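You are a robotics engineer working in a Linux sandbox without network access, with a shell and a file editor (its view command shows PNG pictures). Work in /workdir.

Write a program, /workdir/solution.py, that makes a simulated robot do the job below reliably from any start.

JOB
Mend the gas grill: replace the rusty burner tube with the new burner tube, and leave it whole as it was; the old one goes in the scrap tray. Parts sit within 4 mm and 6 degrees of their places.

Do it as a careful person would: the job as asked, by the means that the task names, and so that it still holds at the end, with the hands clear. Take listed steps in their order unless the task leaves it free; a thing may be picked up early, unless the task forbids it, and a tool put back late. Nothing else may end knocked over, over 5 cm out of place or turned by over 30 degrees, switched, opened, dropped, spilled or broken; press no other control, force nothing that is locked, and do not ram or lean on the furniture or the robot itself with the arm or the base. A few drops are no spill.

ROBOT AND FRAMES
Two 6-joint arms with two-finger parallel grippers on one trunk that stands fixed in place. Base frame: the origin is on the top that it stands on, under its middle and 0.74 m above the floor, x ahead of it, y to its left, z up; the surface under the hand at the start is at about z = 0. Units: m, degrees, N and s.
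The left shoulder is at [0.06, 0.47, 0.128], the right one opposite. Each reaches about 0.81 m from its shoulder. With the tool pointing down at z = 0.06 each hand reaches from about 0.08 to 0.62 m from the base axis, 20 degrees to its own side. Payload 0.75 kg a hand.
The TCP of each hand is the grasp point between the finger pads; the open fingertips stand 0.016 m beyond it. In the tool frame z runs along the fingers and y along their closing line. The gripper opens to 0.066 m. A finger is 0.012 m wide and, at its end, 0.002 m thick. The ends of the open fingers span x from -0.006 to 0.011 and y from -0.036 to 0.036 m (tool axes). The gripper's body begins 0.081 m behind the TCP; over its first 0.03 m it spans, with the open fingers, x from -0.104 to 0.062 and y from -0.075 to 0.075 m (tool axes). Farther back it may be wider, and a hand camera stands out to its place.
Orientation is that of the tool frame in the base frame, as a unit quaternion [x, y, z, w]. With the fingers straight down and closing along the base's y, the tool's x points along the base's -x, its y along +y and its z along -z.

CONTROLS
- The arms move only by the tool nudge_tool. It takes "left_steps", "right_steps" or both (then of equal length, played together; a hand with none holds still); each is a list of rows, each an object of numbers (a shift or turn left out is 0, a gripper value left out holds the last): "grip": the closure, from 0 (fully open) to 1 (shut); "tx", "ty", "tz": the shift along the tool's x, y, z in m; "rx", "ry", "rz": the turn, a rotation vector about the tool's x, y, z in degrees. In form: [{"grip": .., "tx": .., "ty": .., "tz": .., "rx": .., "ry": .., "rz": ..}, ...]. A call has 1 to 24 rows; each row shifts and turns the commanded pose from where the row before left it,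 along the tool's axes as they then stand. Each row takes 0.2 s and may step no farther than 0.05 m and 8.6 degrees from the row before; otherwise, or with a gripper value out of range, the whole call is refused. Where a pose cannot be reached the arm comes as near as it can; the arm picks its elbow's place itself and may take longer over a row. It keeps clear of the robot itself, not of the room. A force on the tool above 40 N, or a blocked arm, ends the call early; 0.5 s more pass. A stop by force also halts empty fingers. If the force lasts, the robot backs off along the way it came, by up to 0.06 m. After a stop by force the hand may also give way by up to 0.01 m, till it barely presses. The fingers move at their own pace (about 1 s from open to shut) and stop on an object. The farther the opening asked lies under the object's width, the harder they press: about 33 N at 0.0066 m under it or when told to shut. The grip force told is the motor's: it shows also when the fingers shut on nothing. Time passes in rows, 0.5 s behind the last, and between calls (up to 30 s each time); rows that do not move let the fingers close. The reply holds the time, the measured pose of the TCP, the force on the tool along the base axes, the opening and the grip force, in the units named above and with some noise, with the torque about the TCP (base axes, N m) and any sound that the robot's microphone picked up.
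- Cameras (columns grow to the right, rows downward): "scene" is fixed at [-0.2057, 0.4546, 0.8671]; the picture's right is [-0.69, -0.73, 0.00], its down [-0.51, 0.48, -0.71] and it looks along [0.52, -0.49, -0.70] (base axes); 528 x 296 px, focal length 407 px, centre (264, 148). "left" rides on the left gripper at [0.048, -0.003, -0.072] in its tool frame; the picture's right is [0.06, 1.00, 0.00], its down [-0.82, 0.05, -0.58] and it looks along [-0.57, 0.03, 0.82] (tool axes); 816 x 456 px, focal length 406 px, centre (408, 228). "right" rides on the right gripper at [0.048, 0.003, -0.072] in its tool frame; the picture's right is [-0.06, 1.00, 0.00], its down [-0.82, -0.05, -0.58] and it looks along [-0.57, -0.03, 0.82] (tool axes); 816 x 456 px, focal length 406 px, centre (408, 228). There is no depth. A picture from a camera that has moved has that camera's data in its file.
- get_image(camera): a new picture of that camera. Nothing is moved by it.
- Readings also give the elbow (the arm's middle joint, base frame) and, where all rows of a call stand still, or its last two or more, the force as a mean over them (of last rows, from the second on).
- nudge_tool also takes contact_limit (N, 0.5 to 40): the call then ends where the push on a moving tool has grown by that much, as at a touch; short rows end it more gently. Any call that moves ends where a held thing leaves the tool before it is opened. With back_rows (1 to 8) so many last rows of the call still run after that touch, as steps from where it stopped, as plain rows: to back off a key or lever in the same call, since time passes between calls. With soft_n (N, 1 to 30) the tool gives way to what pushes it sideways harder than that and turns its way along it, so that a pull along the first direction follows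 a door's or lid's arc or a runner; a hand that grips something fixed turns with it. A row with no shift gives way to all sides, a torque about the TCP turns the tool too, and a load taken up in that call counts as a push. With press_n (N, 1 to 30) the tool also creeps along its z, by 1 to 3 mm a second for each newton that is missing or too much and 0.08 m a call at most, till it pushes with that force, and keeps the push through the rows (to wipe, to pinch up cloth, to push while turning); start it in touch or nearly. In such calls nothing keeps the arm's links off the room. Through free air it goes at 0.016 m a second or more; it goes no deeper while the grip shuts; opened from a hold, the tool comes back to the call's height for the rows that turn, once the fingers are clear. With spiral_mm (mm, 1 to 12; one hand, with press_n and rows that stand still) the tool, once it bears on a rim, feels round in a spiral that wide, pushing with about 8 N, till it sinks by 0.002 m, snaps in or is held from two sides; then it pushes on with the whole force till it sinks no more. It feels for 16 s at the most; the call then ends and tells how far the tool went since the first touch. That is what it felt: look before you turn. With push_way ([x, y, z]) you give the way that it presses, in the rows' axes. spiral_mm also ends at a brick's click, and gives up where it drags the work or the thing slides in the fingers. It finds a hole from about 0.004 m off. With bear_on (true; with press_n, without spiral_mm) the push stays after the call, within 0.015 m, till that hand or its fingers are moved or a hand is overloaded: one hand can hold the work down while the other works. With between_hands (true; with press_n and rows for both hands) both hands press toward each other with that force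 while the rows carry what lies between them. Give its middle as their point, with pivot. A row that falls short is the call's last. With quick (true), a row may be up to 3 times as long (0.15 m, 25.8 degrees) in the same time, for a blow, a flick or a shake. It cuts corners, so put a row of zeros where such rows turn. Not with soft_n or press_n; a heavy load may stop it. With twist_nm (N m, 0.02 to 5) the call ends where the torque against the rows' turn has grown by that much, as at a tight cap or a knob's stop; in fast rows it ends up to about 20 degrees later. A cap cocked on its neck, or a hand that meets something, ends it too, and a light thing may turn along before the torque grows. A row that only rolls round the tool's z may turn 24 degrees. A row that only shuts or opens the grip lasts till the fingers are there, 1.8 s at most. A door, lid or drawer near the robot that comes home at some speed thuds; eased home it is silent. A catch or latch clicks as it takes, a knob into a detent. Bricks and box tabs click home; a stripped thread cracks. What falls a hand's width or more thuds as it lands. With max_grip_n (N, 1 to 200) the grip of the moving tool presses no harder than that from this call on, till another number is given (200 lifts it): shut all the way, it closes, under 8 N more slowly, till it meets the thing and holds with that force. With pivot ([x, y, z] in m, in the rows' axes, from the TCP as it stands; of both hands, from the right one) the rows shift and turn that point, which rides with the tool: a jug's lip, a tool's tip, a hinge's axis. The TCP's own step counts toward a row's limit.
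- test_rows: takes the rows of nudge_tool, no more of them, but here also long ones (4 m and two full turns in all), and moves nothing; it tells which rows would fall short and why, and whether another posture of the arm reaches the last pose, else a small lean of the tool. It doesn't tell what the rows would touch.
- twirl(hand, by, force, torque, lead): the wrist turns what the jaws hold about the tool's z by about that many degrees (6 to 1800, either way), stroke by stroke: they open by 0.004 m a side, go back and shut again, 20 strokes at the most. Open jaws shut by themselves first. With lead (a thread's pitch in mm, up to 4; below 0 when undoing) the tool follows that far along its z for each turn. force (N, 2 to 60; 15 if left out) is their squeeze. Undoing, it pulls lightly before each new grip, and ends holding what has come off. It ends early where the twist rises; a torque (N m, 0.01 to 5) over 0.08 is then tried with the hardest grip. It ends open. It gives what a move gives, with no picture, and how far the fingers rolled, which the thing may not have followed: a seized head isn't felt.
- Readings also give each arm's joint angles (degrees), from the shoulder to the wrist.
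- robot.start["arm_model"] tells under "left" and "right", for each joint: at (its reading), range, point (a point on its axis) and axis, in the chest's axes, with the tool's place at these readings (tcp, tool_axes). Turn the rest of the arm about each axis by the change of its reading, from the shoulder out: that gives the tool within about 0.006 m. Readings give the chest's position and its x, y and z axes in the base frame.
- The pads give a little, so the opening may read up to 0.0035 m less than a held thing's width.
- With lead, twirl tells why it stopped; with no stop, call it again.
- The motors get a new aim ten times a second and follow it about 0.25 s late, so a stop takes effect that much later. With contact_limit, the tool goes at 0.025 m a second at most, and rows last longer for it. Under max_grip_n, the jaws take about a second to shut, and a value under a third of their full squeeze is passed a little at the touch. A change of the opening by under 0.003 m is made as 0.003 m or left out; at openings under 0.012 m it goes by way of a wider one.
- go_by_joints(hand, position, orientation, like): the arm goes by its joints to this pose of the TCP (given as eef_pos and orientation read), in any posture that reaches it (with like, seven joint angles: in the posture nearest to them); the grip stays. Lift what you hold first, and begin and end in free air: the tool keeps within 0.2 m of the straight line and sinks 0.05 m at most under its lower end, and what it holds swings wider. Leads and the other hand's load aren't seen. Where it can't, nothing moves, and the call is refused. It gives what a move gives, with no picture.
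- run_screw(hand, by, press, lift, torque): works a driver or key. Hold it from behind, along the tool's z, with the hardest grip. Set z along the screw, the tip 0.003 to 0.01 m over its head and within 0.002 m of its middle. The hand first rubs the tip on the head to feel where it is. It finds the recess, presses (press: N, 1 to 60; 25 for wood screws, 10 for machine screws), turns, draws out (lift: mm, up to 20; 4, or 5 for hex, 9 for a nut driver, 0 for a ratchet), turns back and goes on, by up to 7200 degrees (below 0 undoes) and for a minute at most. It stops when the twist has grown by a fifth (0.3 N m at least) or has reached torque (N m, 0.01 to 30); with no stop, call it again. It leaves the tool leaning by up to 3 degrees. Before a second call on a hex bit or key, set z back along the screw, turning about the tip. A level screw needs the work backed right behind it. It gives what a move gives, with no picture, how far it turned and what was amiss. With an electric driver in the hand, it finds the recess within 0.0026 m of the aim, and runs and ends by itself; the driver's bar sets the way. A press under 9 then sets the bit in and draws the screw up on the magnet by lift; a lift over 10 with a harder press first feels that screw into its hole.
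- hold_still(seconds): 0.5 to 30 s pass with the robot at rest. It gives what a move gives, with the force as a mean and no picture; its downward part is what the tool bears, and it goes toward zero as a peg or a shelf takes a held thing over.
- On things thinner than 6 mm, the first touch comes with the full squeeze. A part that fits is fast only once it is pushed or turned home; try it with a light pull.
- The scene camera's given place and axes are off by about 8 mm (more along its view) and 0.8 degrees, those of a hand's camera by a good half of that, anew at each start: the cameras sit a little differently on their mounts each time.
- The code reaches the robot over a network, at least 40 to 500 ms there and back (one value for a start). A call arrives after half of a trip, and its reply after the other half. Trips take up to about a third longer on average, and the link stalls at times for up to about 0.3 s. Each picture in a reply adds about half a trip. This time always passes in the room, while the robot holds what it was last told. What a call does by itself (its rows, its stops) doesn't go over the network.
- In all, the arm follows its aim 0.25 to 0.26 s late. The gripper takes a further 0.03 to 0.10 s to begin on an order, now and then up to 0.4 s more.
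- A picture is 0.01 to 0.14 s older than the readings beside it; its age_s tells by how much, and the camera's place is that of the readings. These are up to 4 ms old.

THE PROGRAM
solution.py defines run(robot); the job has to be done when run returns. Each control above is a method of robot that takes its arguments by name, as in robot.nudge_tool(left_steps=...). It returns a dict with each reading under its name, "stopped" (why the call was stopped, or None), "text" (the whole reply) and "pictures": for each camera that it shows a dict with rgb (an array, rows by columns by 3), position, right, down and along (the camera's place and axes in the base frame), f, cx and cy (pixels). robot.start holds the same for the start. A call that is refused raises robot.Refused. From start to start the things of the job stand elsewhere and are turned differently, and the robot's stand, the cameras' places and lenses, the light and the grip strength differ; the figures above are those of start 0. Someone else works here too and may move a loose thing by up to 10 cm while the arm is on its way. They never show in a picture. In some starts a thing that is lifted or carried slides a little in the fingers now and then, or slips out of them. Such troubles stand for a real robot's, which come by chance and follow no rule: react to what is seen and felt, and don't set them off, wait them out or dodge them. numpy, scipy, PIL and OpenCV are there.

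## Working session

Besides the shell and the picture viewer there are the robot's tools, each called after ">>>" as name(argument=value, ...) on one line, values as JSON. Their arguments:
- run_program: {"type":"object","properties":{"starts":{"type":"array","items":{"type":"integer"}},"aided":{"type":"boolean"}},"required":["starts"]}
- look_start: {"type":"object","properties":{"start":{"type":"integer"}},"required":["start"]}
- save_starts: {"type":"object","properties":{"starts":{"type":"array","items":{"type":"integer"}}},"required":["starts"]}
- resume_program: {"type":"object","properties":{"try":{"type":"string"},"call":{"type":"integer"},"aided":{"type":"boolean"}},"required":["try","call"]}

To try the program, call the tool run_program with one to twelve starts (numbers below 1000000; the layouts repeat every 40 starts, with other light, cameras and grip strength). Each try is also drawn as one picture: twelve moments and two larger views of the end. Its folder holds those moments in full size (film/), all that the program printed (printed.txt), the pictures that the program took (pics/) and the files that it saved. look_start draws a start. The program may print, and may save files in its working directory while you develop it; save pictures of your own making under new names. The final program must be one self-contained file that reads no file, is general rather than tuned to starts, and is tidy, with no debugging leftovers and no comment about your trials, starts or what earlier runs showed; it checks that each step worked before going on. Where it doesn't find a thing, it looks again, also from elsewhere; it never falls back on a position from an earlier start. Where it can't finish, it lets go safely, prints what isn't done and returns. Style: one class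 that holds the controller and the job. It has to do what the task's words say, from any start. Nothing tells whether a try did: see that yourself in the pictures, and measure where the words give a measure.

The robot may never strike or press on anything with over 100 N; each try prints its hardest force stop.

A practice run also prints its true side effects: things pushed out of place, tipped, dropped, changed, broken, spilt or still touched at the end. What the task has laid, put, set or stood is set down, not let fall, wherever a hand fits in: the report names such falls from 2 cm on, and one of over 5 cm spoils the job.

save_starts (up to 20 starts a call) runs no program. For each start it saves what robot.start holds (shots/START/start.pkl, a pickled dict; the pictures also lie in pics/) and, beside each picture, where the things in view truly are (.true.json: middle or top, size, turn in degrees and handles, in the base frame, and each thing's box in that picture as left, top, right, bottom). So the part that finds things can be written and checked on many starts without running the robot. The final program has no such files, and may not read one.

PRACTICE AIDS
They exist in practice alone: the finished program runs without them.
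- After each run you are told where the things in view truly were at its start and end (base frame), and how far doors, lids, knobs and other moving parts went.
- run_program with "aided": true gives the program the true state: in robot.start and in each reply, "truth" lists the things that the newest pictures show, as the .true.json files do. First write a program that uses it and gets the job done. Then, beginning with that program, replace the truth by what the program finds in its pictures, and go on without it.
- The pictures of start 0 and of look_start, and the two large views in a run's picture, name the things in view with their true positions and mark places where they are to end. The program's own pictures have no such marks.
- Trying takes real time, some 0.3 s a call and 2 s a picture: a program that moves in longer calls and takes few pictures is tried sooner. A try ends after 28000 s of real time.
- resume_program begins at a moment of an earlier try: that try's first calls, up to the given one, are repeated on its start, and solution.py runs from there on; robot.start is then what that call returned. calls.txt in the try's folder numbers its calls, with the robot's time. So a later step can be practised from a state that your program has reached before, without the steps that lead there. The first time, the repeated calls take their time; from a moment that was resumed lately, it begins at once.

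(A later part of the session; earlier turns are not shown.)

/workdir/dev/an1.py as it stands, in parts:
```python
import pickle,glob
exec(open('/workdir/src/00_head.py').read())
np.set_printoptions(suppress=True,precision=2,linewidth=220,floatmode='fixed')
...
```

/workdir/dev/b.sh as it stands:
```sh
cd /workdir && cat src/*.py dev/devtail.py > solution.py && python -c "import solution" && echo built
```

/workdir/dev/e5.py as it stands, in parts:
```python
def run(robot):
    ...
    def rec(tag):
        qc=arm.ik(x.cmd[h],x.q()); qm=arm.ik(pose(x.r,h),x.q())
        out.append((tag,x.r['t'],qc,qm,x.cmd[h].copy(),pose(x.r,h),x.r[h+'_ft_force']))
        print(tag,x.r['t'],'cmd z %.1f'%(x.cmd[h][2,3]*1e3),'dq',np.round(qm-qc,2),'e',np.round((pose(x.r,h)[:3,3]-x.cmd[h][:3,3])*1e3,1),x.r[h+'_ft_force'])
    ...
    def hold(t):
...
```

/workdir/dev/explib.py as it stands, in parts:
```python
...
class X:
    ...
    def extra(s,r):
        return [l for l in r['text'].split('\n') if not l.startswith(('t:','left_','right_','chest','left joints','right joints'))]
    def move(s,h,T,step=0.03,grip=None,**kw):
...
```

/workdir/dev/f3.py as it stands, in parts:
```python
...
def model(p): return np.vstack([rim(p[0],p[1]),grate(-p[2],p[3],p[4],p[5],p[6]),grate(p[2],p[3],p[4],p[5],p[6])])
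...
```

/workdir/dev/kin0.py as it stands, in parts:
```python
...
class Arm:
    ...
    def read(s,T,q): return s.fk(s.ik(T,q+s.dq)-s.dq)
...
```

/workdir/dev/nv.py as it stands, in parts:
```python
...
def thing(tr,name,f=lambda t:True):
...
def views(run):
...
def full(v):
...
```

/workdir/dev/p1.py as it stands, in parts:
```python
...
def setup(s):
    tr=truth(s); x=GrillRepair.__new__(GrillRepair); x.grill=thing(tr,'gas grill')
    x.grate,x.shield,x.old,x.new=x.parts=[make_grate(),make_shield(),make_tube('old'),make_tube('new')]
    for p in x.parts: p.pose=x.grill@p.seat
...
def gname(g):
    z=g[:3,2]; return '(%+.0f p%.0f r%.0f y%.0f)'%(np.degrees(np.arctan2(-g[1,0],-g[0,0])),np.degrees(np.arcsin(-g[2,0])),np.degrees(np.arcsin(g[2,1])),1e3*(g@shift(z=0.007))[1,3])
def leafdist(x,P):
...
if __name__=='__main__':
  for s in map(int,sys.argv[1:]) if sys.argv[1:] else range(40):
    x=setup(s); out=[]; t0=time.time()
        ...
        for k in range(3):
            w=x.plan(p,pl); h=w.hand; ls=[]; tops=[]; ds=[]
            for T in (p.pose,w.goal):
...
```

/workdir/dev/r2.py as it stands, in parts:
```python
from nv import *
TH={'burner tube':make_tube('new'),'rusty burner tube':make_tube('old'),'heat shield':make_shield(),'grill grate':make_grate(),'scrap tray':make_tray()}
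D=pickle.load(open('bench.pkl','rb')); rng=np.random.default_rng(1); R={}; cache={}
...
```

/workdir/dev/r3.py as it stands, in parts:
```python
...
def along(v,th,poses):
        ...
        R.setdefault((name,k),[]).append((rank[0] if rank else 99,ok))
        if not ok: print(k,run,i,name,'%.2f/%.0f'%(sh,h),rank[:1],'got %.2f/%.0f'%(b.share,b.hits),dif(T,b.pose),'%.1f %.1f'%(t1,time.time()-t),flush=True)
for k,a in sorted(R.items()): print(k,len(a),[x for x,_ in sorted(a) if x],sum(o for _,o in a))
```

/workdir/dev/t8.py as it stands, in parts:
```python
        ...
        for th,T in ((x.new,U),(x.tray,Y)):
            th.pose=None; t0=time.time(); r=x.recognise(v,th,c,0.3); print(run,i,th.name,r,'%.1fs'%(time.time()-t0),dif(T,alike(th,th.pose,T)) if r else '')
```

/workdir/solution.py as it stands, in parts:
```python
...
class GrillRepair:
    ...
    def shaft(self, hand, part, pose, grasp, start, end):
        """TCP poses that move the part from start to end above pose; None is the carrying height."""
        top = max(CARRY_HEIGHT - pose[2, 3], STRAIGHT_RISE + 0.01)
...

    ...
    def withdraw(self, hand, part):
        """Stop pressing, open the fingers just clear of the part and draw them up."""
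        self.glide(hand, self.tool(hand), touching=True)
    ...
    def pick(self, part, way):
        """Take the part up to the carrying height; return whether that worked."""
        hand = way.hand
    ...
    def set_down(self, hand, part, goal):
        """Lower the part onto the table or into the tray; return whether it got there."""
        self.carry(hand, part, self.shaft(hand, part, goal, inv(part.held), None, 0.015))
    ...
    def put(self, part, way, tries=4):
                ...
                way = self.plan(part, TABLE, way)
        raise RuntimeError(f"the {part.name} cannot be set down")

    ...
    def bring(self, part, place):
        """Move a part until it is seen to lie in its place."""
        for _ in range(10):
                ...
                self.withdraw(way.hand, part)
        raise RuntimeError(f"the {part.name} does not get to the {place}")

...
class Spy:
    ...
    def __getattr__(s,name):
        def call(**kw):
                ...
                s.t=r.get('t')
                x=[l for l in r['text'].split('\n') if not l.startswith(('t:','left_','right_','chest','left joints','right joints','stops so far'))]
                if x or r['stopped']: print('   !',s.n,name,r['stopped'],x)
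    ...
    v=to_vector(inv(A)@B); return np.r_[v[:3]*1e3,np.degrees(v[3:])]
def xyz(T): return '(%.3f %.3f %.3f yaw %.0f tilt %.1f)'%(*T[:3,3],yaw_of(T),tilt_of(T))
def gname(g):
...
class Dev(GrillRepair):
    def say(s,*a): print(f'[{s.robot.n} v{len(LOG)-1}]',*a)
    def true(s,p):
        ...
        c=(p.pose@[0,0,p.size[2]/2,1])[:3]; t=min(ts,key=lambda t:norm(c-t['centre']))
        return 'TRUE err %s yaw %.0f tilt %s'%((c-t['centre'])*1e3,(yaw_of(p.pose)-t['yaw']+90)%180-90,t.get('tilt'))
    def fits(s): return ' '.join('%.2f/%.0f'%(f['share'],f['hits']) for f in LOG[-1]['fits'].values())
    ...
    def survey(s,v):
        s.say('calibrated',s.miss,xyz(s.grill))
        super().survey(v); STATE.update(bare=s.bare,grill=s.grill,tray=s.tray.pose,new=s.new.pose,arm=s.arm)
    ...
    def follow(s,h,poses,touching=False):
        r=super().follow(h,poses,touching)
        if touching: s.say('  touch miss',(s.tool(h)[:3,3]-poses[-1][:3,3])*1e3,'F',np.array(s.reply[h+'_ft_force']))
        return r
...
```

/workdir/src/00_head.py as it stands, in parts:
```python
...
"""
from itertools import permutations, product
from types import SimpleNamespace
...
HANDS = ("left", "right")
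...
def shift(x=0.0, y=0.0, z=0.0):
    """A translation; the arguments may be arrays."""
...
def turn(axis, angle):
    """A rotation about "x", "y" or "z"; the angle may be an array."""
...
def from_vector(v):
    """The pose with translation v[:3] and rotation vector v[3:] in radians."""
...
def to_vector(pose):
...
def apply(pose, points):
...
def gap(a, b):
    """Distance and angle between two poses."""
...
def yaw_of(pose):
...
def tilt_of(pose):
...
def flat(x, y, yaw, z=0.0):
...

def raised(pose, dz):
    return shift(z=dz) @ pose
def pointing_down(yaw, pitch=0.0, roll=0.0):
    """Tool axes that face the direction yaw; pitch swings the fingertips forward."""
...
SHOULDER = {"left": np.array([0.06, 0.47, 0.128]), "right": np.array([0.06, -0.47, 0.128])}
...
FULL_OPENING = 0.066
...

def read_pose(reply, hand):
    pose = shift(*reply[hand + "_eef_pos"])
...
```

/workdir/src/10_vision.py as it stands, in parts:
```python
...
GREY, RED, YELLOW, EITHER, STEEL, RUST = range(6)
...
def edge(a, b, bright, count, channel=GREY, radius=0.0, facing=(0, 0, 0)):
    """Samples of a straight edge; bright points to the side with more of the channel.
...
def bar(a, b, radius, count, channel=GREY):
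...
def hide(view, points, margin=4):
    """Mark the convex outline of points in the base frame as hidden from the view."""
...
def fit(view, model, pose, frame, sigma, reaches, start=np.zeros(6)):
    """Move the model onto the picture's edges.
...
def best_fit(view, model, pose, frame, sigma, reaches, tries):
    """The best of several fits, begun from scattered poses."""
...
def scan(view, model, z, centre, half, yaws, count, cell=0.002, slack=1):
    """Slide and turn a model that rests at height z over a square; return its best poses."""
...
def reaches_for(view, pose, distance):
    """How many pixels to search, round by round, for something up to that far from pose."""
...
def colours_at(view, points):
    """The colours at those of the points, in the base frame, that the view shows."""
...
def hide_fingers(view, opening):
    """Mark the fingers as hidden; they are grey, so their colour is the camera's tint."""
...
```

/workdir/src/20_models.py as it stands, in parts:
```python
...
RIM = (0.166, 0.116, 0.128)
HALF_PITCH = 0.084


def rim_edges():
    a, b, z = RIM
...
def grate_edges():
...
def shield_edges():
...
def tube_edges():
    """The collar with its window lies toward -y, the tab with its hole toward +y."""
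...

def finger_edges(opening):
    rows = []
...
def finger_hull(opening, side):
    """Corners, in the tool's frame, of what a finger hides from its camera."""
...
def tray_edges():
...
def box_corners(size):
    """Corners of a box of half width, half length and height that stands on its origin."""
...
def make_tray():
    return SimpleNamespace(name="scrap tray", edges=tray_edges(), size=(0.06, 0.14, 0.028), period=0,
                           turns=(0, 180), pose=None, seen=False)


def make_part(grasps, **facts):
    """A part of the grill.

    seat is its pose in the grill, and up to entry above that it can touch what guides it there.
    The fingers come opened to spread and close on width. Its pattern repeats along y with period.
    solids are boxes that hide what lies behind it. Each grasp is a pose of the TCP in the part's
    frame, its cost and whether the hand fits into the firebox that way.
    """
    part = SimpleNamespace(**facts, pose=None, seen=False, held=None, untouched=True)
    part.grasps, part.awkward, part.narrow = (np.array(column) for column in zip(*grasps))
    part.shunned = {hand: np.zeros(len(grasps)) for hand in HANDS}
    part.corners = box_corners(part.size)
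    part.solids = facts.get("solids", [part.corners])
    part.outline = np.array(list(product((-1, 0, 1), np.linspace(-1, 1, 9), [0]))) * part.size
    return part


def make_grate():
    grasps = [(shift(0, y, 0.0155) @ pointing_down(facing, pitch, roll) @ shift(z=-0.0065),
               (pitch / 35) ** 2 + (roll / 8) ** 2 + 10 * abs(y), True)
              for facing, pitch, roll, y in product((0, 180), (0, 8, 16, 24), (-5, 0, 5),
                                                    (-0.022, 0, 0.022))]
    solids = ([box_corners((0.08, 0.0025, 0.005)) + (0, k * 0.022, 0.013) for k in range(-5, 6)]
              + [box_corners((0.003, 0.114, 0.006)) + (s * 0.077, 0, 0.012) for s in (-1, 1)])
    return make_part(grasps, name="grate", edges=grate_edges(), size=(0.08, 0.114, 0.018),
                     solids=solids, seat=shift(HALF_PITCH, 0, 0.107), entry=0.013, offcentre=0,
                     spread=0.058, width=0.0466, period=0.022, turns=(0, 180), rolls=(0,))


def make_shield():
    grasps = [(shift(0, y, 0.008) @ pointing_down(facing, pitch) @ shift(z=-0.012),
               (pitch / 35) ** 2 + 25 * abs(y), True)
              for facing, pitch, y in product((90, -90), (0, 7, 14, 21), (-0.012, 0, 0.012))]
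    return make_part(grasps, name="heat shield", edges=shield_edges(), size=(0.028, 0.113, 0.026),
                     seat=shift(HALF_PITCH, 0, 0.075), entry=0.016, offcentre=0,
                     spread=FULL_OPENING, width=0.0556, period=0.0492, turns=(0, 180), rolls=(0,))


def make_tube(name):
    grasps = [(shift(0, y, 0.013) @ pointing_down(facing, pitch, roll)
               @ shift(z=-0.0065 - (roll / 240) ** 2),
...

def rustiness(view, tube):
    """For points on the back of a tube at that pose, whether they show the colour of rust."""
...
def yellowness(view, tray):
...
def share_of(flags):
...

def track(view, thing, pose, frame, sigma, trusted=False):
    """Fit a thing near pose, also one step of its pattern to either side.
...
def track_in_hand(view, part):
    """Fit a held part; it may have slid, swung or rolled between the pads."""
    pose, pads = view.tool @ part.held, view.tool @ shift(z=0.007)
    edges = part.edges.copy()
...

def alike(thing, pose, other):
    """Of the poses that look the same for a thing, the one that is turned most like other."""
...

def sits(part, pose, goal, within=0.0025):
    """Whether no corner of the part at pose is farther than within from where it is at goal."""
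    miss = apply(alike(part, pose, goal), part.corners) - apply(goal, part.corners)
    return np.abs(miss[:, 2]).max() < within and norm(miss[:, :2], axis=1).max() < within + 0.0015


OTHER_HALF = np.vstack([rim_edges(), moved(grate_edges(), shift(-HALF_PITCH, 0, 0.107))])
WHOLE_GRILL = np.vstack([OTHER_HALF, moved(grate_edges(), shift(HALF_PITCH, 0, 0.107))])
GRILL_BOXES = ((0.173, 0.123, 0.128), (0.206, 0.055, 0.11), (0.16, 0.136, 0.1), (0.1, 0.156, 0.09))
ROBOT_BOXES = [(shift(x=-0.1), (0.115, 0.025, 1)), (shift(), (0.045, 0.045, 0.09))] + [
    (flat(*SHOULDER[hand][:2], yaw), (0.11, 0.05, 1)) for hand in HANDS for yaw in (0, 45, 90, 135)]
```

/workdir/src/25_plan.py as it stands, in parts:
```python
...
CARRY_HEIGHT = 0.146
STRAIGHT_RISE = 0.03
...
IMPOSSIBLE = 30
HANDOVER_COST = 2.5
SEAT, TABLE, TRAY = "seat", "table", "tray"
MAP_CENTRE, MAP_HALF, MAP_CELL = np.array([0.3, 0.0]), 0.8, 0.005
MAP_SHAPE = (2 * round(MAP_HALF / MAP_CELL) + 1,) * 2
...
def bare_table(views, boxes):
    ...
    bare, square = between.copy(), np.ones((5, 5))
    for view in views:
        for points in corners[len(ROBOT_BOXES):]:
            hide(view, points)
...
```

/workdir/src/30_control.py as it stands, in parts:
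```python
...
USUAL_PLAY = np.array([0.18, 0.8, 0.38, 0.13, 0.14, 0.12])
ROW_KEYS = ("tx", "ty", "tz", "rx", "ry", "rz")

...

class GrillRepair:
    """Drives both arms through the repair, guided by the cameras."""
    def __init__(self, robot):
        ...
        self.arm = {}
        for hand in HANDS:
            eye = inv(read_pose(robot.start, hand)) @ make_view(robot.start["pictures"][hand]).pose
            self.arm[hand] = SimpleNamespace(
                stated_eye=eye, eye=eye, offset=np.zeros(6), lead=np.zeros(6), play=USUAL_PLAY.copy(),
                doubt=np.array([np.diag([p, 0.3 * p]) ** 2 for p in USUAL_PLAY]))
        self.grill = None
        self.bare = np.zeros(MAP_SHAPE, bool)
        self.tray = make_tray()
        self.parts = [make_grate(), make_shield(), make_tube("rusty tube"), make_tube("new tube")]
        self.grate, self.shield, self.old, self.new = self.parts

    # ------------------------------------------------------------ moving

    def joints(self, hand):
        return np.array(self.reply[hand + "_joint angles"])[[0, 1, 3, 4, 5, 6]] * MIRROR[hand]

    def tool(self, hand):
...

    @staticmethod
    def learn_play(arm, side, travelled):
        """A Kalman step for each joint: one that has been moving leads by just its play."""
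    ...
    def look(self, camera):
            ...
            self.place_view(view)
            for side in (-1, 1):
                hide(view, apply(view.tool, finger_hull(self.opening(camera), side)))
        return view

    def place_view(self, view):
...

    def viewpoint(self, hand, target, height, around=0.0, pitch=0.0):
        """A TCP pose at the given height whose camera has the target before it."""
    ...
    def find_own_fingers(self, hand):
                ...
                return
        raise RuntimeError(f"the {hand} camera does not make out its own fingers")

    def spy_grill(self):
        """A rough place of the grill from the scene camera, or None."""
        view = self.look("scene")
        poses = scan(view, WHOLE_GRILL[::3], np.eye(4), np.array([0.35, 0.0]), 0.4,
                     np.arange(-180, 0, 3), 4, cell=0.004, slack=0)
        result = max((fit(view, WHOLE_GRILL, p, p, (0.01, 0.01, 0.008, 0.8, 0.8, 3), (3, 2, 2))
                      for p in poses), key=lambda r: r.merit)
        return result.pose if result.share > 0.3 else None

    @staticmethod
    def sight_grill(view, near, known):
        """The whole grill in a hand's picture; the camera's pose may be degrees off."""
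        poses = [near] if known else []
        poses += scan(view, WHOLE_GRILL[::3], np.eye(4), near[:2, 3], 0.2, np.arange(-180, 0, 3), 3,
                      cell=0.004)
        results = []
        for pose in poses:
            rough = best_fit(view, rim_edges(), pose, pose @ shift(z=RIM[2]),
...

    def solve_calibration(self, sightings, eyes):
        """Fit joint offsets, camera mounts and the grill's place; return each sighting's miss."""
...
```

View /workdir/dev/a.png

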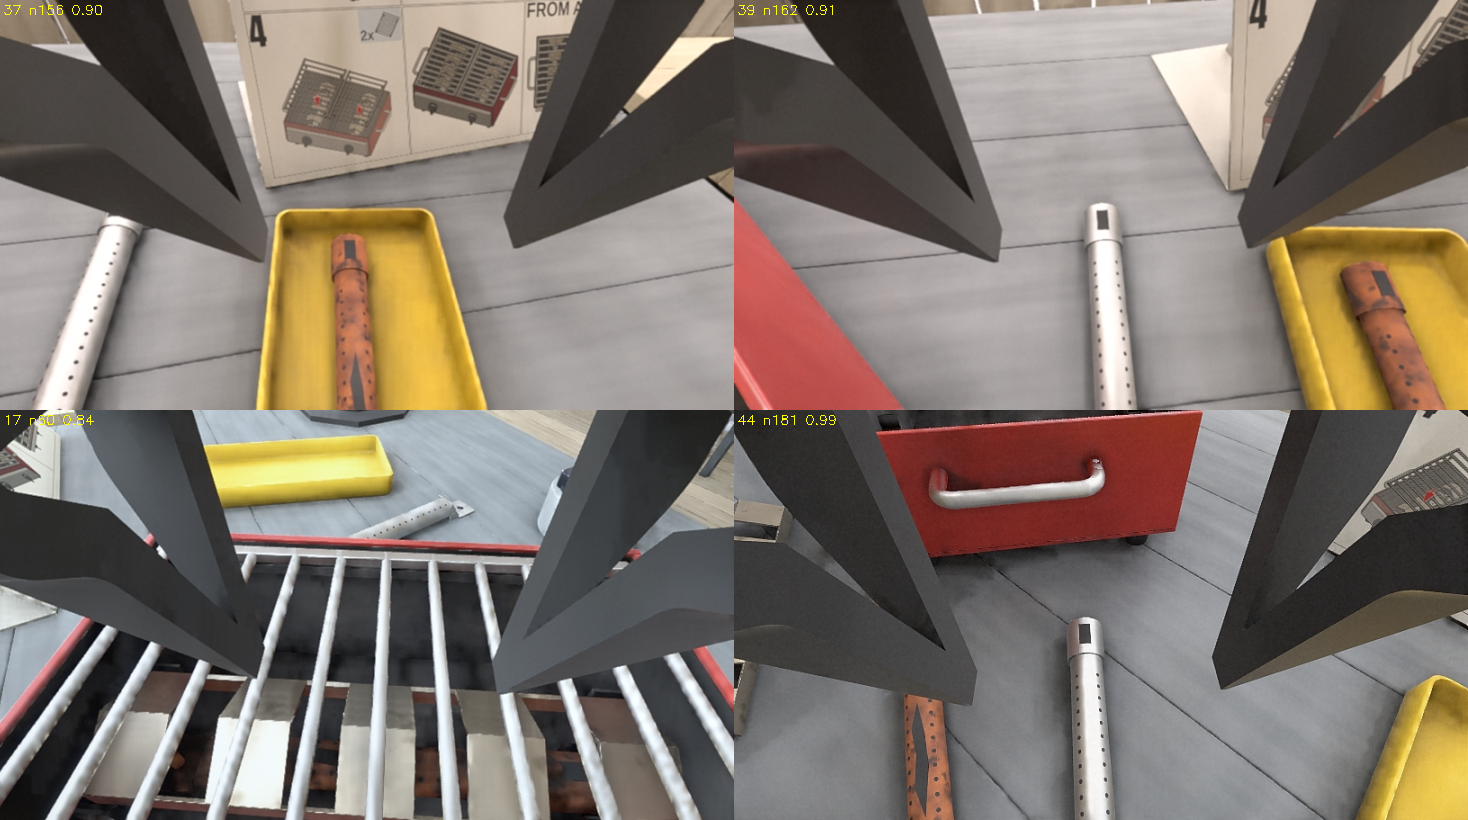

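```bash
cd /workdir; grep -h "grill_stays" runs/018_*/printed.txt | awk '{print $4,$5,$6,$7,$8,$9,$10,$11,$12,$13}' | head -40; grep -h "tray_stays" runs/018_*/printed.txt | head -20; ls runs/018_start1; tail -c 1500 runs/018_start1/calls.txt
```

```text
True 0.92/144 0.80/99 [ 0. -0.7 -1.6 -0.1 0.1 -0.1]
True 0.88/119 0.68/29 [-0.9 0.6 -1.3 -0.1 0.2 -0. ]
True 0.63/57 0.65/100 [ 0. 1.3 -1.3 0.4 0.4 0.
True 0.90/160 0.72/100 [ 0.3 1.3 -0.7 0.2 0.1 0.
True 0.91/164 0.72/95 [ 0.3 1.3 -0.9 0.1 0.1 -0.1]
True 0.92/120 0.88/29 [ 0.9 -1.4 0.3 -0.3 0.1 -0.2]
True 0.83/71 0.41/8 [ 0.2 0.1 0.2 -0.1 -0. 0.1]
True 0.86/140 0.86/33 [-0.8 1.4 -1.1 -0. 0.3 -0. ]
True 0.90/120 0.80/27 [-0.7 1.2 -1.1 -0.3 0.4 -0.1] 
True 0.86/71 0.38/8 [-0.4 0.1 -0.6 -0.1 0.1 0.1] 
True 0.83/69 0.49/10 [ 0.1 1. -1. 0. 0.1 0.1]
True 0.86/150 0.85/21 [ 0.3 0.9 -1. -0.1 0.2 -0.
True 0.89/121 0.86/22 [-0.2 -1. -0.6 -0.4 -0. -0. ]
True 0.78/61 0.69/14 [-0.5 -0.3 -0.9 -0. 0.1 -0.1] 
True 0.83/66 0.42/8 [ 0.1 -0.9 -1.2 -0.1 0.1 -0.1]
True 0.94/156 0.89/29 [-0.1 -1.6 -0.5 0. 0.3 0.1] 
True 0.94/127 0.87/35 [-0.2 -1.9 -0.2 0.2 0.4 0.1] 
True 0.82/72 0.66/13 [-0. -0.4 -0.8 -0.2 0.1 0.1] 
True 0.90/157 0.90/28 [-0.1 1.1 -0.5 -0. 0.2 -0. ]
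True 0.94/129 0.72/28 [ 0.4 0.9 -0.7 -0.2 0.3 -0.1]
True 0.86/71 0.66/13 [-0.2 -0.2 -0.6 -0.1 0.1 0. ]
True 0.86/150 0.68/62 [-0.1 0.2 -1.8 -0.1 0.2 0.1] 
True 0.91/160 0.80/34 [ 0. 0.4 -1.5 -0.1 0.1 0.
True 0.91/163 0.82/46 [-1.2 1.6 -0.7 0.1 0.2 -0.1] 
True 0.95/129 0.78/34 [-0.8 0.6 -0.4 -0. 0.2 -0. ]
True 0.83/75 0.67/13 [-0.7 0.4 -0.7 0. 0.1 0. ]
[146 v35]  tray_stays True 0.92/167 0.60/12 1.00
[144 v35]  tray_stays True 0.91/167 0.55/11 1.00
[250 v57]  tray_stays True 0.92/174 0.55/11 1.00
[184 v42]  tray_stays True 0.90/167 0.89/19 0.00
[204 v46]  tray_stays True 0.65/52 0.54/30 0.74/15 1.00
[259 v59]  tray_stays True 0.93/170 0.99/21 0.00
[170 v42]  tray_stays True 0.92/154 0.84/17 0.00
[317 v67]  tray_stays True 0.92/174 0.99/23 0.00
calls.txt
film
film.png
log.pkl
pics
printed.txt
solution.py
state.pkl
618.1 s nudge_tool
323 618.2 s get_image
324 619.5 s hold_still
325 624.9 s nudge_tool
326 626.3 s nudge_tool
327 626.4 s get_image
328 627.6 s hold_still
329 630.8 s nudge_tool
330 633.8 s nudge_tool
331 633.9 s get_image
332 635.1 s hold_still
333 636.3 s nudge_tool
334 638.7 s nudge_tool
335 638.8 s get_image
336 640.0 s hold_still
337 641.8 s nudge_tool
338 644.8 s nudge_tool
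339 644.9 s get_image
340 646.2 s hold_still
341 647.4 s nudge_tool
342 648.3 s nudge_tool
343 651.5 s nudge_tool
344 652.6 s nudge_tool
345 652.6 s get_image
346 654.6 s hold_still
347 657.8 s nudge_tool
348 661.0 s nudge_tool
349 661.1 s get_image
350 663.0 s nudge_tool
351 667.6 s nudge_tool
352 667.7 s get_image
353 668.8 s hold_still
354 670.0 s nudge_tool
355 672.5 s nudge_tool
356 674.0 s nudge_tool
357 674.1 s get_image
358 675.3 s hold_still
359 678.5 s nudge_tool
360 681.5 s nudge_tool
361 682.9 s nudge_tool
362 683.0 s get_image
363 684.2 s hold_still
364 687.4 s nudge_tool
365 690.6 s nudge_tool
366 690.7 s get_image
367 692.0 s hold_still
368 693.6 s nudge_tool
369 694.8 s nudge_tool
370 696.0 s nudge_tool
371 697.6 s nudge_tool
372 697.7 s get_image
373 699.0 s hold_still
374 701.0 s nudge_tool
375 702.2 s nudge_tool
376 703.4 s nudge_tool
377 706.0 s nudge_tool
378 706.1 s get_image
379 707.3 s hold_still
380 708.5 s nudge_tool
381 709.5 s nudge_tool
382 711.9 s nudge_tool
383 712.9 s nudge_tool
384 712.9 s get_image
385 714.8 s hold_still
386 718.8 s nudge_tool
387 722.8 s nudge_tool
```

```bash
cd /workdir; python - <<'E'
import re
p='src/20_models.py'; s=open(p).read()
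def rep(a,b):
    global s
    assert s.count(a)==1,(a,s.count(a)); s=s.replace(a,b)
rep('''    return SimpleNamespace(name="scrap tray", edges=tray_edges(), size=(0.06, 0.14, 0.028), period=0,
                           turns=(0, 180), pose=None, seen=False)
''','''    return SimpleNamespace(name="scrap tray", edges=tray_edges(), rough=tray_edges(), period=0,
                           size=(0.06, 0.14, 0.028), turns=(0, 180), pose=None, seen=False)
''')
i=s.index('def make_part('); j=s.index('def rustiness(')
s=s[:i]+'''def make_part(grasps, **facts):
    """A part of the grill.

    seat is its pose in the grill, and up to entry above that it can touch what guides it there.
    The fingers come opened to spread and close on width. Its pattern repeats along y with period.
    rough is the model that is scanned for, solids are boxes that hide what lies behind the part.
    If it turns in the fingers, the hand makes up for leeway degrees round each of its axes.
    Each grasp is a pose of the TCP in the part's frame, its cost and whether the hand fits into
    the firebox that way.
    """
    part = SimpleNamespace(**facts, pose=None, seen=False, held=None, untouched=True)
    part.grasps, part.awkward, part.narrow = (np.array(column) for column in zip(*grasps))
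    part.shunned = {hand: np.zeros(len(grasps)) for hand in HANDS}
    part.corners = box_corners(part.size)
    part.rough = facts.get("rough", part.edges[::2])
    part.solids = facts.get("solids", [part.corners])
    part.outline = np.array(list(product((-1, 0, 1), np.linspace(-1, 1, 9), [0]))) * part.size
    return part


def make_grate():
    grasps = [(shift(0, y, 0.0155) @ pointing_down(facing, pitch, roll) @ inv(PADS),
               (pitch / 30) ** 2 + (roll / 8) ** 2 + 70 * abs(y), True)
              for facing, pitch, roll, y in product((0, 180), (0, 8, 16, 24), (-5, 0, 5),
                                                    (-0.022, 0, 0.022))]
    solids = ([box_corners((0.08, 0.0025, 0.005)) + (0, k * 0.022, 0.013) for k in range(-5, 6)]
              + [box_corners((0.003, 0.114, 0.006)) + (s * 0.077, 0, 0.012) for s in (-1, 1)])
    return make_part(grasps, name="grate", edges=grate_edges(), size=(0.08, 0.114, 0.018),
                     solids=solids, seat=shift(HALF_PITCH, 0, 0.107), entry=0.013, offcentre=0,
                     spread=0.058, width=0.0466, period=0.022, turns=(0, 180), rolls=(0,),
                     leeway=(6, 4, 10))


def make_shield():
    grasps = [(shift(0, y, 0.008) @ pointing_down(facing, pitch) @ shift(z=-0.012),
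               (pitch / 35) ** 2 + 25 * abs(y), True)
              for facing, pitch, y in product((90, -90), (0, 7, 14, 21), (-0.012, 0, 0.012))]
    return make_part(grasps, name="heat shield", edges=shield_edges(), size=(0.028, 0.113, 0.026),
                     seat=shift(HALF_PITCH, 0, 0.075), entry=0.016, offcentre=0,
                     spread=FULL_OPENING, width=0.0556, period=0.0492, turns=(0, 180), rolls=(0,),
                     leeway=(6, 3, 10))


def make_tube(name, colour):
    narrow = [(0, 0), (0, 5), (0, 10), (7, 0), (7, 6), (14, 0), (14, 3), (18, 0)]
    wide = [(0, 16), (7, 16), (15, 8), (15, 16), (28, 0), (28, 7), (28, 16)]
    grasps = [(shift(0, y, 0.013) @ pointing_down(facing, pitch, signed) @ shift(z=-(roll / 320) ** 2)
               @ inv(PADS), (pitch / 35) ** 2 + (roll / 12) ** 2 + 60 * abs(y), (pitch, roll) in narrow)
              for (pitch, roll), facing, y in product(narrow + wide, (90, -90), (-0.008, 0, 0.008))
              for signed in sorted({-roll, roll})]
    rough = np.vstack([edge((0, -0.107, 0.015), (0, 0.107, 0.015), (1, 0, 0), 40, colour),
                       tube_flanks(GREY if colour == STEEL else EITHER)])
    return make_part(grasps, name=name, edges=tube_edges(), rough=rough, size=(0.014, 0.11, 0.026),
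                     seat=shift(HALF_PITCH, 0.004, 0.046), entry=0.024, offcentre=0.004,
                     spread=0.042, width=0.0205, period=0.008, turns=(0,), rolls=range(-45, 46, 15),
                     leeway=(6, 1.5, 10))


'''+s[j:]
rep('''HALF_PITCH = 0.084
''','''HALF_PITCH = 0.084
PADS = shift(z=0.008)
TUBE_ENDS = np.array([(0, -0.094, 0.026), (0, 0.098, 0.003)])
''')
rep('''def finger_edges(opening):''','''def tube_flanks(channel):
    return bar((0, -0.1, 0.013), (0, 0.075, 0.013), 0.0113, 24, channel)


def finger_edges(opening):''')
rep('view.tool @ shift(z=0.007)','view.tool @ PADS')
rep('''def track(view, thing, pose''','''def guess_poses(view, thing, z, centre, half):
    """Poses up to half from centre at which a thing that rests at height z may show.

    A tube is found as a line first, and then tried along that line either way round.
    """
    poses = scan(view, thing.rough, z, centre, half, np.arange(0, 180, 2.5), 12)
    if len(thing.turns) > 1:
        return poses[:4]
    fits = [best_fit(view, tube_flanks(EITHER), pose, pose, (0.003, 0.001, 0.0005, 0.3, 0.3, 3),
                     reaches_for(view, pose, 0.005), 3) for pose in poses]
    lines = []
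    for result in sorted(fits, key=lambda r: -r.merit):
        if all((np.abs(inv(line) @ result.pose)[(0, 1, 0), (3, 3, 1)] > (0.004, 0.03, 0.05)).any()
               for line in lines):
            lines.append(result.pose)
    slides = (shift(y=np.arange(-5, 6) * thing.period)[:, None] @ turn("z", (0, 180))).reshape(-1, 4, 4)
    return [max((fit(view, thing.edges, pose, pose, (0.002, 0.003, 0.002, 1, 2, 1),
                     reaches_for(view, pose, 0.003)[::2]) for pose in line @ slides),
                key=lambda r: r.merit).pose for line in lines[:4]]


def track(view, thing, pose''')
rep('''def alike(thing, pose, other):''','''def steadied(part, planned):
    """The grasp to go by for a held part, and by how many degrees the part is off from it.

    It is the true grasp, but turned no farther from the planned one than the part's leeway.
    """
    grasp = inv(part.held)
    turned = np.degrees(to_vector(grasp @ inv(planned))[3:])
    excess = turned - np.clip(turned, np.negative(part.leeway), part.leeway)
    pads = shift(*(grasp @ PADS)[:3, 3])
    return pads @ from_vector(np.r_[0, 0, 0, -np.radians(excess)]) @ inv(pads) @ grasp, norm(excess)


def alike(thing, pose, other):''')
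open(p,'w').write(s)
E
grep -n "make_tube" -r src dev/*.py | cut -c1-80
```

```text
src/20_models.py:144:def make_tube(name, colour):
src/30_control.py:28:        self.parts = [make_grate(), make_shield(), make_tub
dev/mk.py:3:TH={'burner tube':make_tube('new'),'rusty burner tube':make_tube('ol
dev/p1.py:4:    x.grate,x.shield,x.old,x.new=x.parts=[make_grate(),make_shield()
dev/r1.py:2:V=views('018_start9'); th=make_tube('t'); ims=[]
dev/r2.py:2:TH={'burner tube':make_tube('new'),'rusty burner tube':make_tube('ol
dev/r3.py:2:TH={'burner tube':make_tube('new'),'rusty burner tube':make_tube('ol
dev/t10.py:4:    v=full(views(run)[i]); f=max((f for k,f in v.fits.items() if k!
dev/t11.py:4:    v=full(views(run)[i]); f=max((f for k,f in v.fits.items() if k 
dev/t8.py:3:    V=views(run); x=GrillRepair.__new__(GrillRepair); x.tray=make_tr
dev/t9.py:12:test('017_start13',74,[75,76,77,78,79,83,87,91],make_tube('n'))
dev/t9.py:13:test('017_start13',33,[33,34,35,36],make_tube('n'))
dev/t9.py:14:test('017_start3',34,[34,35,36,37,38],make_tube('n'))
dev/t9.py:15:test('017_start3',69,[70,71,72,73],make_tube('n'))
```

```bash
cd /workdir; python - <<'E'
p='src/20_models.py'; s=open(p).read()
def rep(a,b):
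    global s
    assert s.count(a)==1,(a,s.count(a)); s=s.replace(a,b)
i=s.index('def steadied('); j=s.index('def alike(')
s=s[:i]+'''def hold(part, held):
    """Note how a part lies in the fingers, and work out the grasp to place it by.

    That is the true grasp, but turned no farther from the planned one than the part's leeway;
    skew is the angle that is left over. The grasp aloft is higher by as much as the part droops.
    """
    turned = np.degrees(to_vector(inv(part.way.grasp @ held))[3:])
    excess = turned - np.clip(turned, np.negative(part.leeway), part.leeway)
    pads = shift(*(inv(held) @ PADS)[:3, 3])
    rest = pads @ from_vector(np.r_[0, 0, 0, -np.radians(excess)]) @ inv(pads)
    part.held, part.grasp, part.skew = held, rest @ inv(held), norm(excess)
    part.aloft = raised(part.grasp, -min(apply(rest, part.corners)[:, 2].min(), 0))


'''+s[j:]
rep('''def sits(part, pose, goal, within=0.0025):
    """Whether no corner of the part at pose is farther than within from where it is at goal."""
    miss = apply(alike(part, pose, goal), part.corners) - apply(goal, part.corners)
    return np.abs(miss[:, 2]).max() < within and norm(miss[:, :2], axis=1).max() < within + 0.0015
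''','''def sits(part, goal, height, level):
    """Whether every corner of the part is that near to where it is at goal."""
    miss = apply(alike(part, part.pose, goal), part.corners) - apply(goal, part.corners)
    return np.abs(miss[:, 2]).max() < height and norm(miss[:, :2], axis=1).max() < level
''')
open(p,'w').write(s)

p='src/30_control.py'; s=open(p).read()
rep('''class GrillRepair:''','''class Stuck(Exception):
    """The job cannot go on."""


class GrillRepair:''')
rep('''        self.parts = [make_grate(), make_shield(), make_tube("rusty tube"), make_tube("new tube")]
        self.grate, self.shield, self.old, self.new = self.parts
''','''        self.grate, self.shield = make_grate(), make_shield()
        self.old, self.new = make_tube("rusty tube", RUST), make_tube("new tube", STEEL)
        self.parts = [self.grate, self.shield, self.old, self.new]
        self.todo = [(self.grate, TABLE), (self.shield, TABLE), (self.old, TRAY), (self.new, SEAT),
                     (self.shield, SEAT), (self.grate, SEAT)]
''')
rep('''            for side in (-1, 1):
                hide(view, apply(view.tool, finger_hull(self.opening(camera), side)))
        return view
''','''            hide_fingers(view, self.opening(camera))
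        return view

    def look_at(self, hand, target, height, around=0.0, pitch=0.0):
        self.make_room(hand)
        self.swing(hand, self.viewpoint(hand, np.array(target), height, around, pitch))
        return self.look(hand)
''')
rep('''    def viewpoint(self, hand, target, height, around=0.0, pitch=0.0):''','''    @staticmethod
    def viewpoint(hand, target, height, around, pitch):''')
rep('raise RuntimeError(f"the {hand} camera','raise Stuck(f"the {hand} camera')
i=s.index('    def spy_grill('); j=s.index('    def solve_calibration(')
s=s[:i]+'''    def spy_grill(self):
        """A rough place of the grill, from the scene camera or else from a hand's."""
        view = self.look("scene")
        poses = scan(view, WHOLE_GRILL[::3], 0, np.array([0.35, 0.0]), 0.4, np.arange(-180, 0, 3), 4,
                     cell=0.004, slack=0)
        result = max((fit(view, WHOLE_GRILL, p, p, (0.01, 0.01, 0.008, 0.8, 0.8, 3), (3, 2, 2))
                      for p in poses), key=lambda r: r.merit)
        if result.share > 0.3:
            return flattened(result.pose)
        for y in (0.1, -0.1, 0.35, -0.35):
            view = self.look_at(nearer_hand(y), (0.35, y, RIM[2]), 0.3)
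            pose = sight_grill(view, WHOLE_GRILL, flat(0.35, y, -90))
            if pose is not None:
                return flattened(pose)
        raise Stuck("the grill is nowhere to be seen")

'''+s[j:]
i=s.index('        for hand in HANDS:\n            self.make_room(hand)\n            for height, around, pitch'); j=s.index('        for view in views:\n            self.place_view')
s=s[:i]+'''        for hand in HANDS:
            count = 0
            for height, around, pitch in GRILL_VIEWS:
                view = self.look_at(hand, raised(self.grill, RIM[2])[:3, 3], height, around, pitch)
                pose = sight_grill(view, WHOLE_GRILL, self.grill)
                if pose is not None:
                    self.grill = self.grill if views else flattened(pose)
                    views.append(view)
                    sightings.append((hand, view.joints, inv(view.pose) @ pose))
                    self.solve_calibration(sightings, eyes)
                    count += 1
                if count == 4:
                    break
            if count < 2:
                raise Stuck(f"the {hand} camera does not make out the grill")
'''+s[j:]
rep('''ROW_KEYS = ''','''GRILL_VIEWS = ((0.30, 0, 5), (0.24, 60, 0), (0.25, -60, 0), (0.22, 0, 22),
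               (0.27, 30, 10), (0.27, -30, 10), (0.22, 0, 0))
ROW_KEYS = ''')
rep('''        self.grill = None
''','''        self.grill, self.grill_seen = None, True
''')
open(p,'w').write(s)

p='src/00_head.py'; s=open(p).read()
rep('''def raised(pose, dz):''','''def flattened(pose):
    """The pose laid flat on the table."""
    return flat(*pose[:2, 3], yaw_of(pose))


def raised(pose, dz):''')
rep('''def read_pose(''','''def nearer_hand(y):
    return "left" if y > 0 else "right"


def read_pose(''')
open(p,'w').write(s)

p='src/20_models.py'; s=open(p).read()
s=s.rstrip()+'''


def sight_grill(view, model, near):
    """The pose of the grill in a hand's picture, or None; the camera's pose may be degrees off."""
    poses = scan(view, model[::3], 0, near[:2, 3], 0.2, yaw_of(near) + np.arange(-90, 90, 3), 3, 0.004)
    results = []
    for pose in [near] + poses:
        rough = best_fit(view, rim_edges(), pose, raised(pose, RIM[2]),
                         (0.015, 0.015, 0.015, 4, 4, 3), (40, 25, 15, 8), 3)
        results.append(best_fit(view, model, rough.pose, rough.pose @ shift(z=RIM[2]),
                                (0.003, 0.003, 0.003, 1, 1, 0.7), (8, 5, 3, 3), 4))
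    result = max(results, key=lambda r: r.merit)
    return result.pose if result.share > 0.6 and result.hits > len(model) / 4 else None


'''
open(p,'w').write(s)
E
cat > src/35_find.py <<'E'
    # ------------------------------------------------------------ finding things

    def survey(self, views):
        """Find the rusty side of the grill, the tray, the new tube and the bare table."""
        rust = [sum(rustiness(view, self.grill @ turn("z", yaw) @ self.old.seat).sum() for view in views)
                for yaw in (0, 180)]
        if max(rust) < 2 * min(rust) + 20:
            raise Stuck("no burner tube stands out as the rusty one")
        self.grill = self.grill @ turn("z", 180 * np.argmax(rust))
        for part in (self.grate, self.shield, self.old):
            part.pose, part.seen = self.grill @ part.seat, True
        around = []
        for hand in reversed(HANDS):
            self.make_room(hand)
            for bearing in (65, 25, -15):
                self.fold(hand, bearing, 6)
                around.append(self.look(hand))
        for thing in (self.tray, self.new):
            if not any(self.recognise(view, thing, (view.tool @ shift(-0.13, 0, 0.29))[:3, 3], 0.3)
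                       for view in around):
                self.search(thing)
        self.bare = bare_table(views + around, self.boxes())

    def in_grill(self, pose):
        return over(self.grill, RIM, pose)

    def looks_right(self, view, thing, result):
        """Whether a fit is good, and shows that very thing rather than its like."""
        if result.share < 0.6 or result.hits < 38:
            return False
        if thing is self.tray:
            return share_of(yellowness(view, result.pose)) > 0.5
        if over(self.grill @ shift(x=-HALF_PITCH), (0.01, 0.12), result.pose):
            return False
        if thing is self.old or thing is self.new:
            return (len(colours_at(view, apply(result.pose, TUBE_ENDS))) > 0
                    and (share_of(rustiness(view, result.pose)) > 0.4) == (thing is self.old))
        return True

    def recognise(self, view, thing, centre, half):
        """Find a thing in a view, up to half from centre; keep its pose and tell if it was there."""
        beside = SimpleNamespace(**{**vars(view), "hidden": view.hidden.copy()})
        hide(beside, apply(self.grill, box_corners(GRILL_BOXES[0])))
        poses, levels = [] if thing.pose is None else [thing.pose], [0]
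        if thing is not self.tray and norm(centre[:2] - self.grill[:2, 3]) < 0.25:
            poses += list(self.grill @ thing.seat @ turn("z", (0, 180)))
            levels += [thing.seat[2, 3], RIM[2]]
        for z in levels:
            poses += guess_poses(view if z else beside, thing, z, centre, half)
            results = [track(view if self.in_grill(pose) else beside, thing, pose, pose,
                             (0.003, 0.003, 0.003, 1.5, 2, 1.5)) for pose in poses]
            poses, results = [], [result for result in results if self.looks_right(view, thing, result)]
            thing.seen = bool(results)
            if thing.seen:
                pose = max(results, key=lambda result: result.merit).pose
                thing.pose = pose if thing.pose is None else alike(thing, pose, thing.pose)
                break
        return thing.seen

    def search(self, thing):
        """Look for a thing where it was last, round about there, and then all over the table."""
        places = [(x, y, 0) for y, x in product((-0.15, -0.4, 0.15, 0.4), (0.4, 0.2))]
        if thing.pose is not None:
            x, y = thing.pose[:2, 3]
            places = [(x, y, 0), (x, y, 55), (x, y, -55)] + places
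        for x, y, around in places:
            target = np.array([x, y, 0.1 * self.in_grill(shift(x, y))])
            if self.recognise(self.look_at(nearer_hand(y), target, 0.24, around), thing, target, 0.2):
                return
        raise Stuck(f"the {thing.name} is nowhere to be seen")

    def search_grill(self):
        """Look whether the grill has been shifted; what lies in it has gone along."""
        for height, around, pitch in GRILL_VIEWS:
            view = self.look_at(nearer_hand(self.grill[1, 3]), raised(self.grill, RIM[2])[:3, 3],
                                height, around, pitch)
            pose = sight_grill(view, OTHER_HALF, self.grill)
            if pose is not None:
                pose = flattened(pose @ shift(z=RIM[2]))
                if np.greater(gap(pose, self.grill), (0.003, 0.7)).any():
                    for part in self.parts:
                        if self.in_grill(part.pose):
                            part.pose = pose @ inv(self.grill) @ part.pose
                    self.grill = pose
                self.grill_seen = True
                return
        raise Stuck("the grill is no longer to be seen")

    def grill_stays(self, view):
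        """Whether what shows of the grill past a held part is where it should be."""
        result = best_fit(view, OTHER_HALF, self.grill, raised(self.grill, RIM[2]),
                          (0.002, 0.002, 0.002, 0.4, 0.4, 0.5), reaches_for(view, view.tool, 0.004), 5)
        return result.share > 0.2

    def tray_stays(self, view):
        """Whether what shows of the tray past a held part is where it should be."""
        pose = self.tray.pose
        result = track(view, self.tray, pose, pose, (0.003, 0.003, 0.002, 1, 1, 1.5))
        return result.share > 0.4 and (~yellowness(view, result.pose)).sum() < 8

    def see_in_hand(self, part):
        """Measure how the part lies in the fingers; return the view, with the part as hidden."""
        view = self.look(part.way.hand)
        result = track_in_hand(view, part)
        part.seen = result.share > 0.6
        if part.seen:
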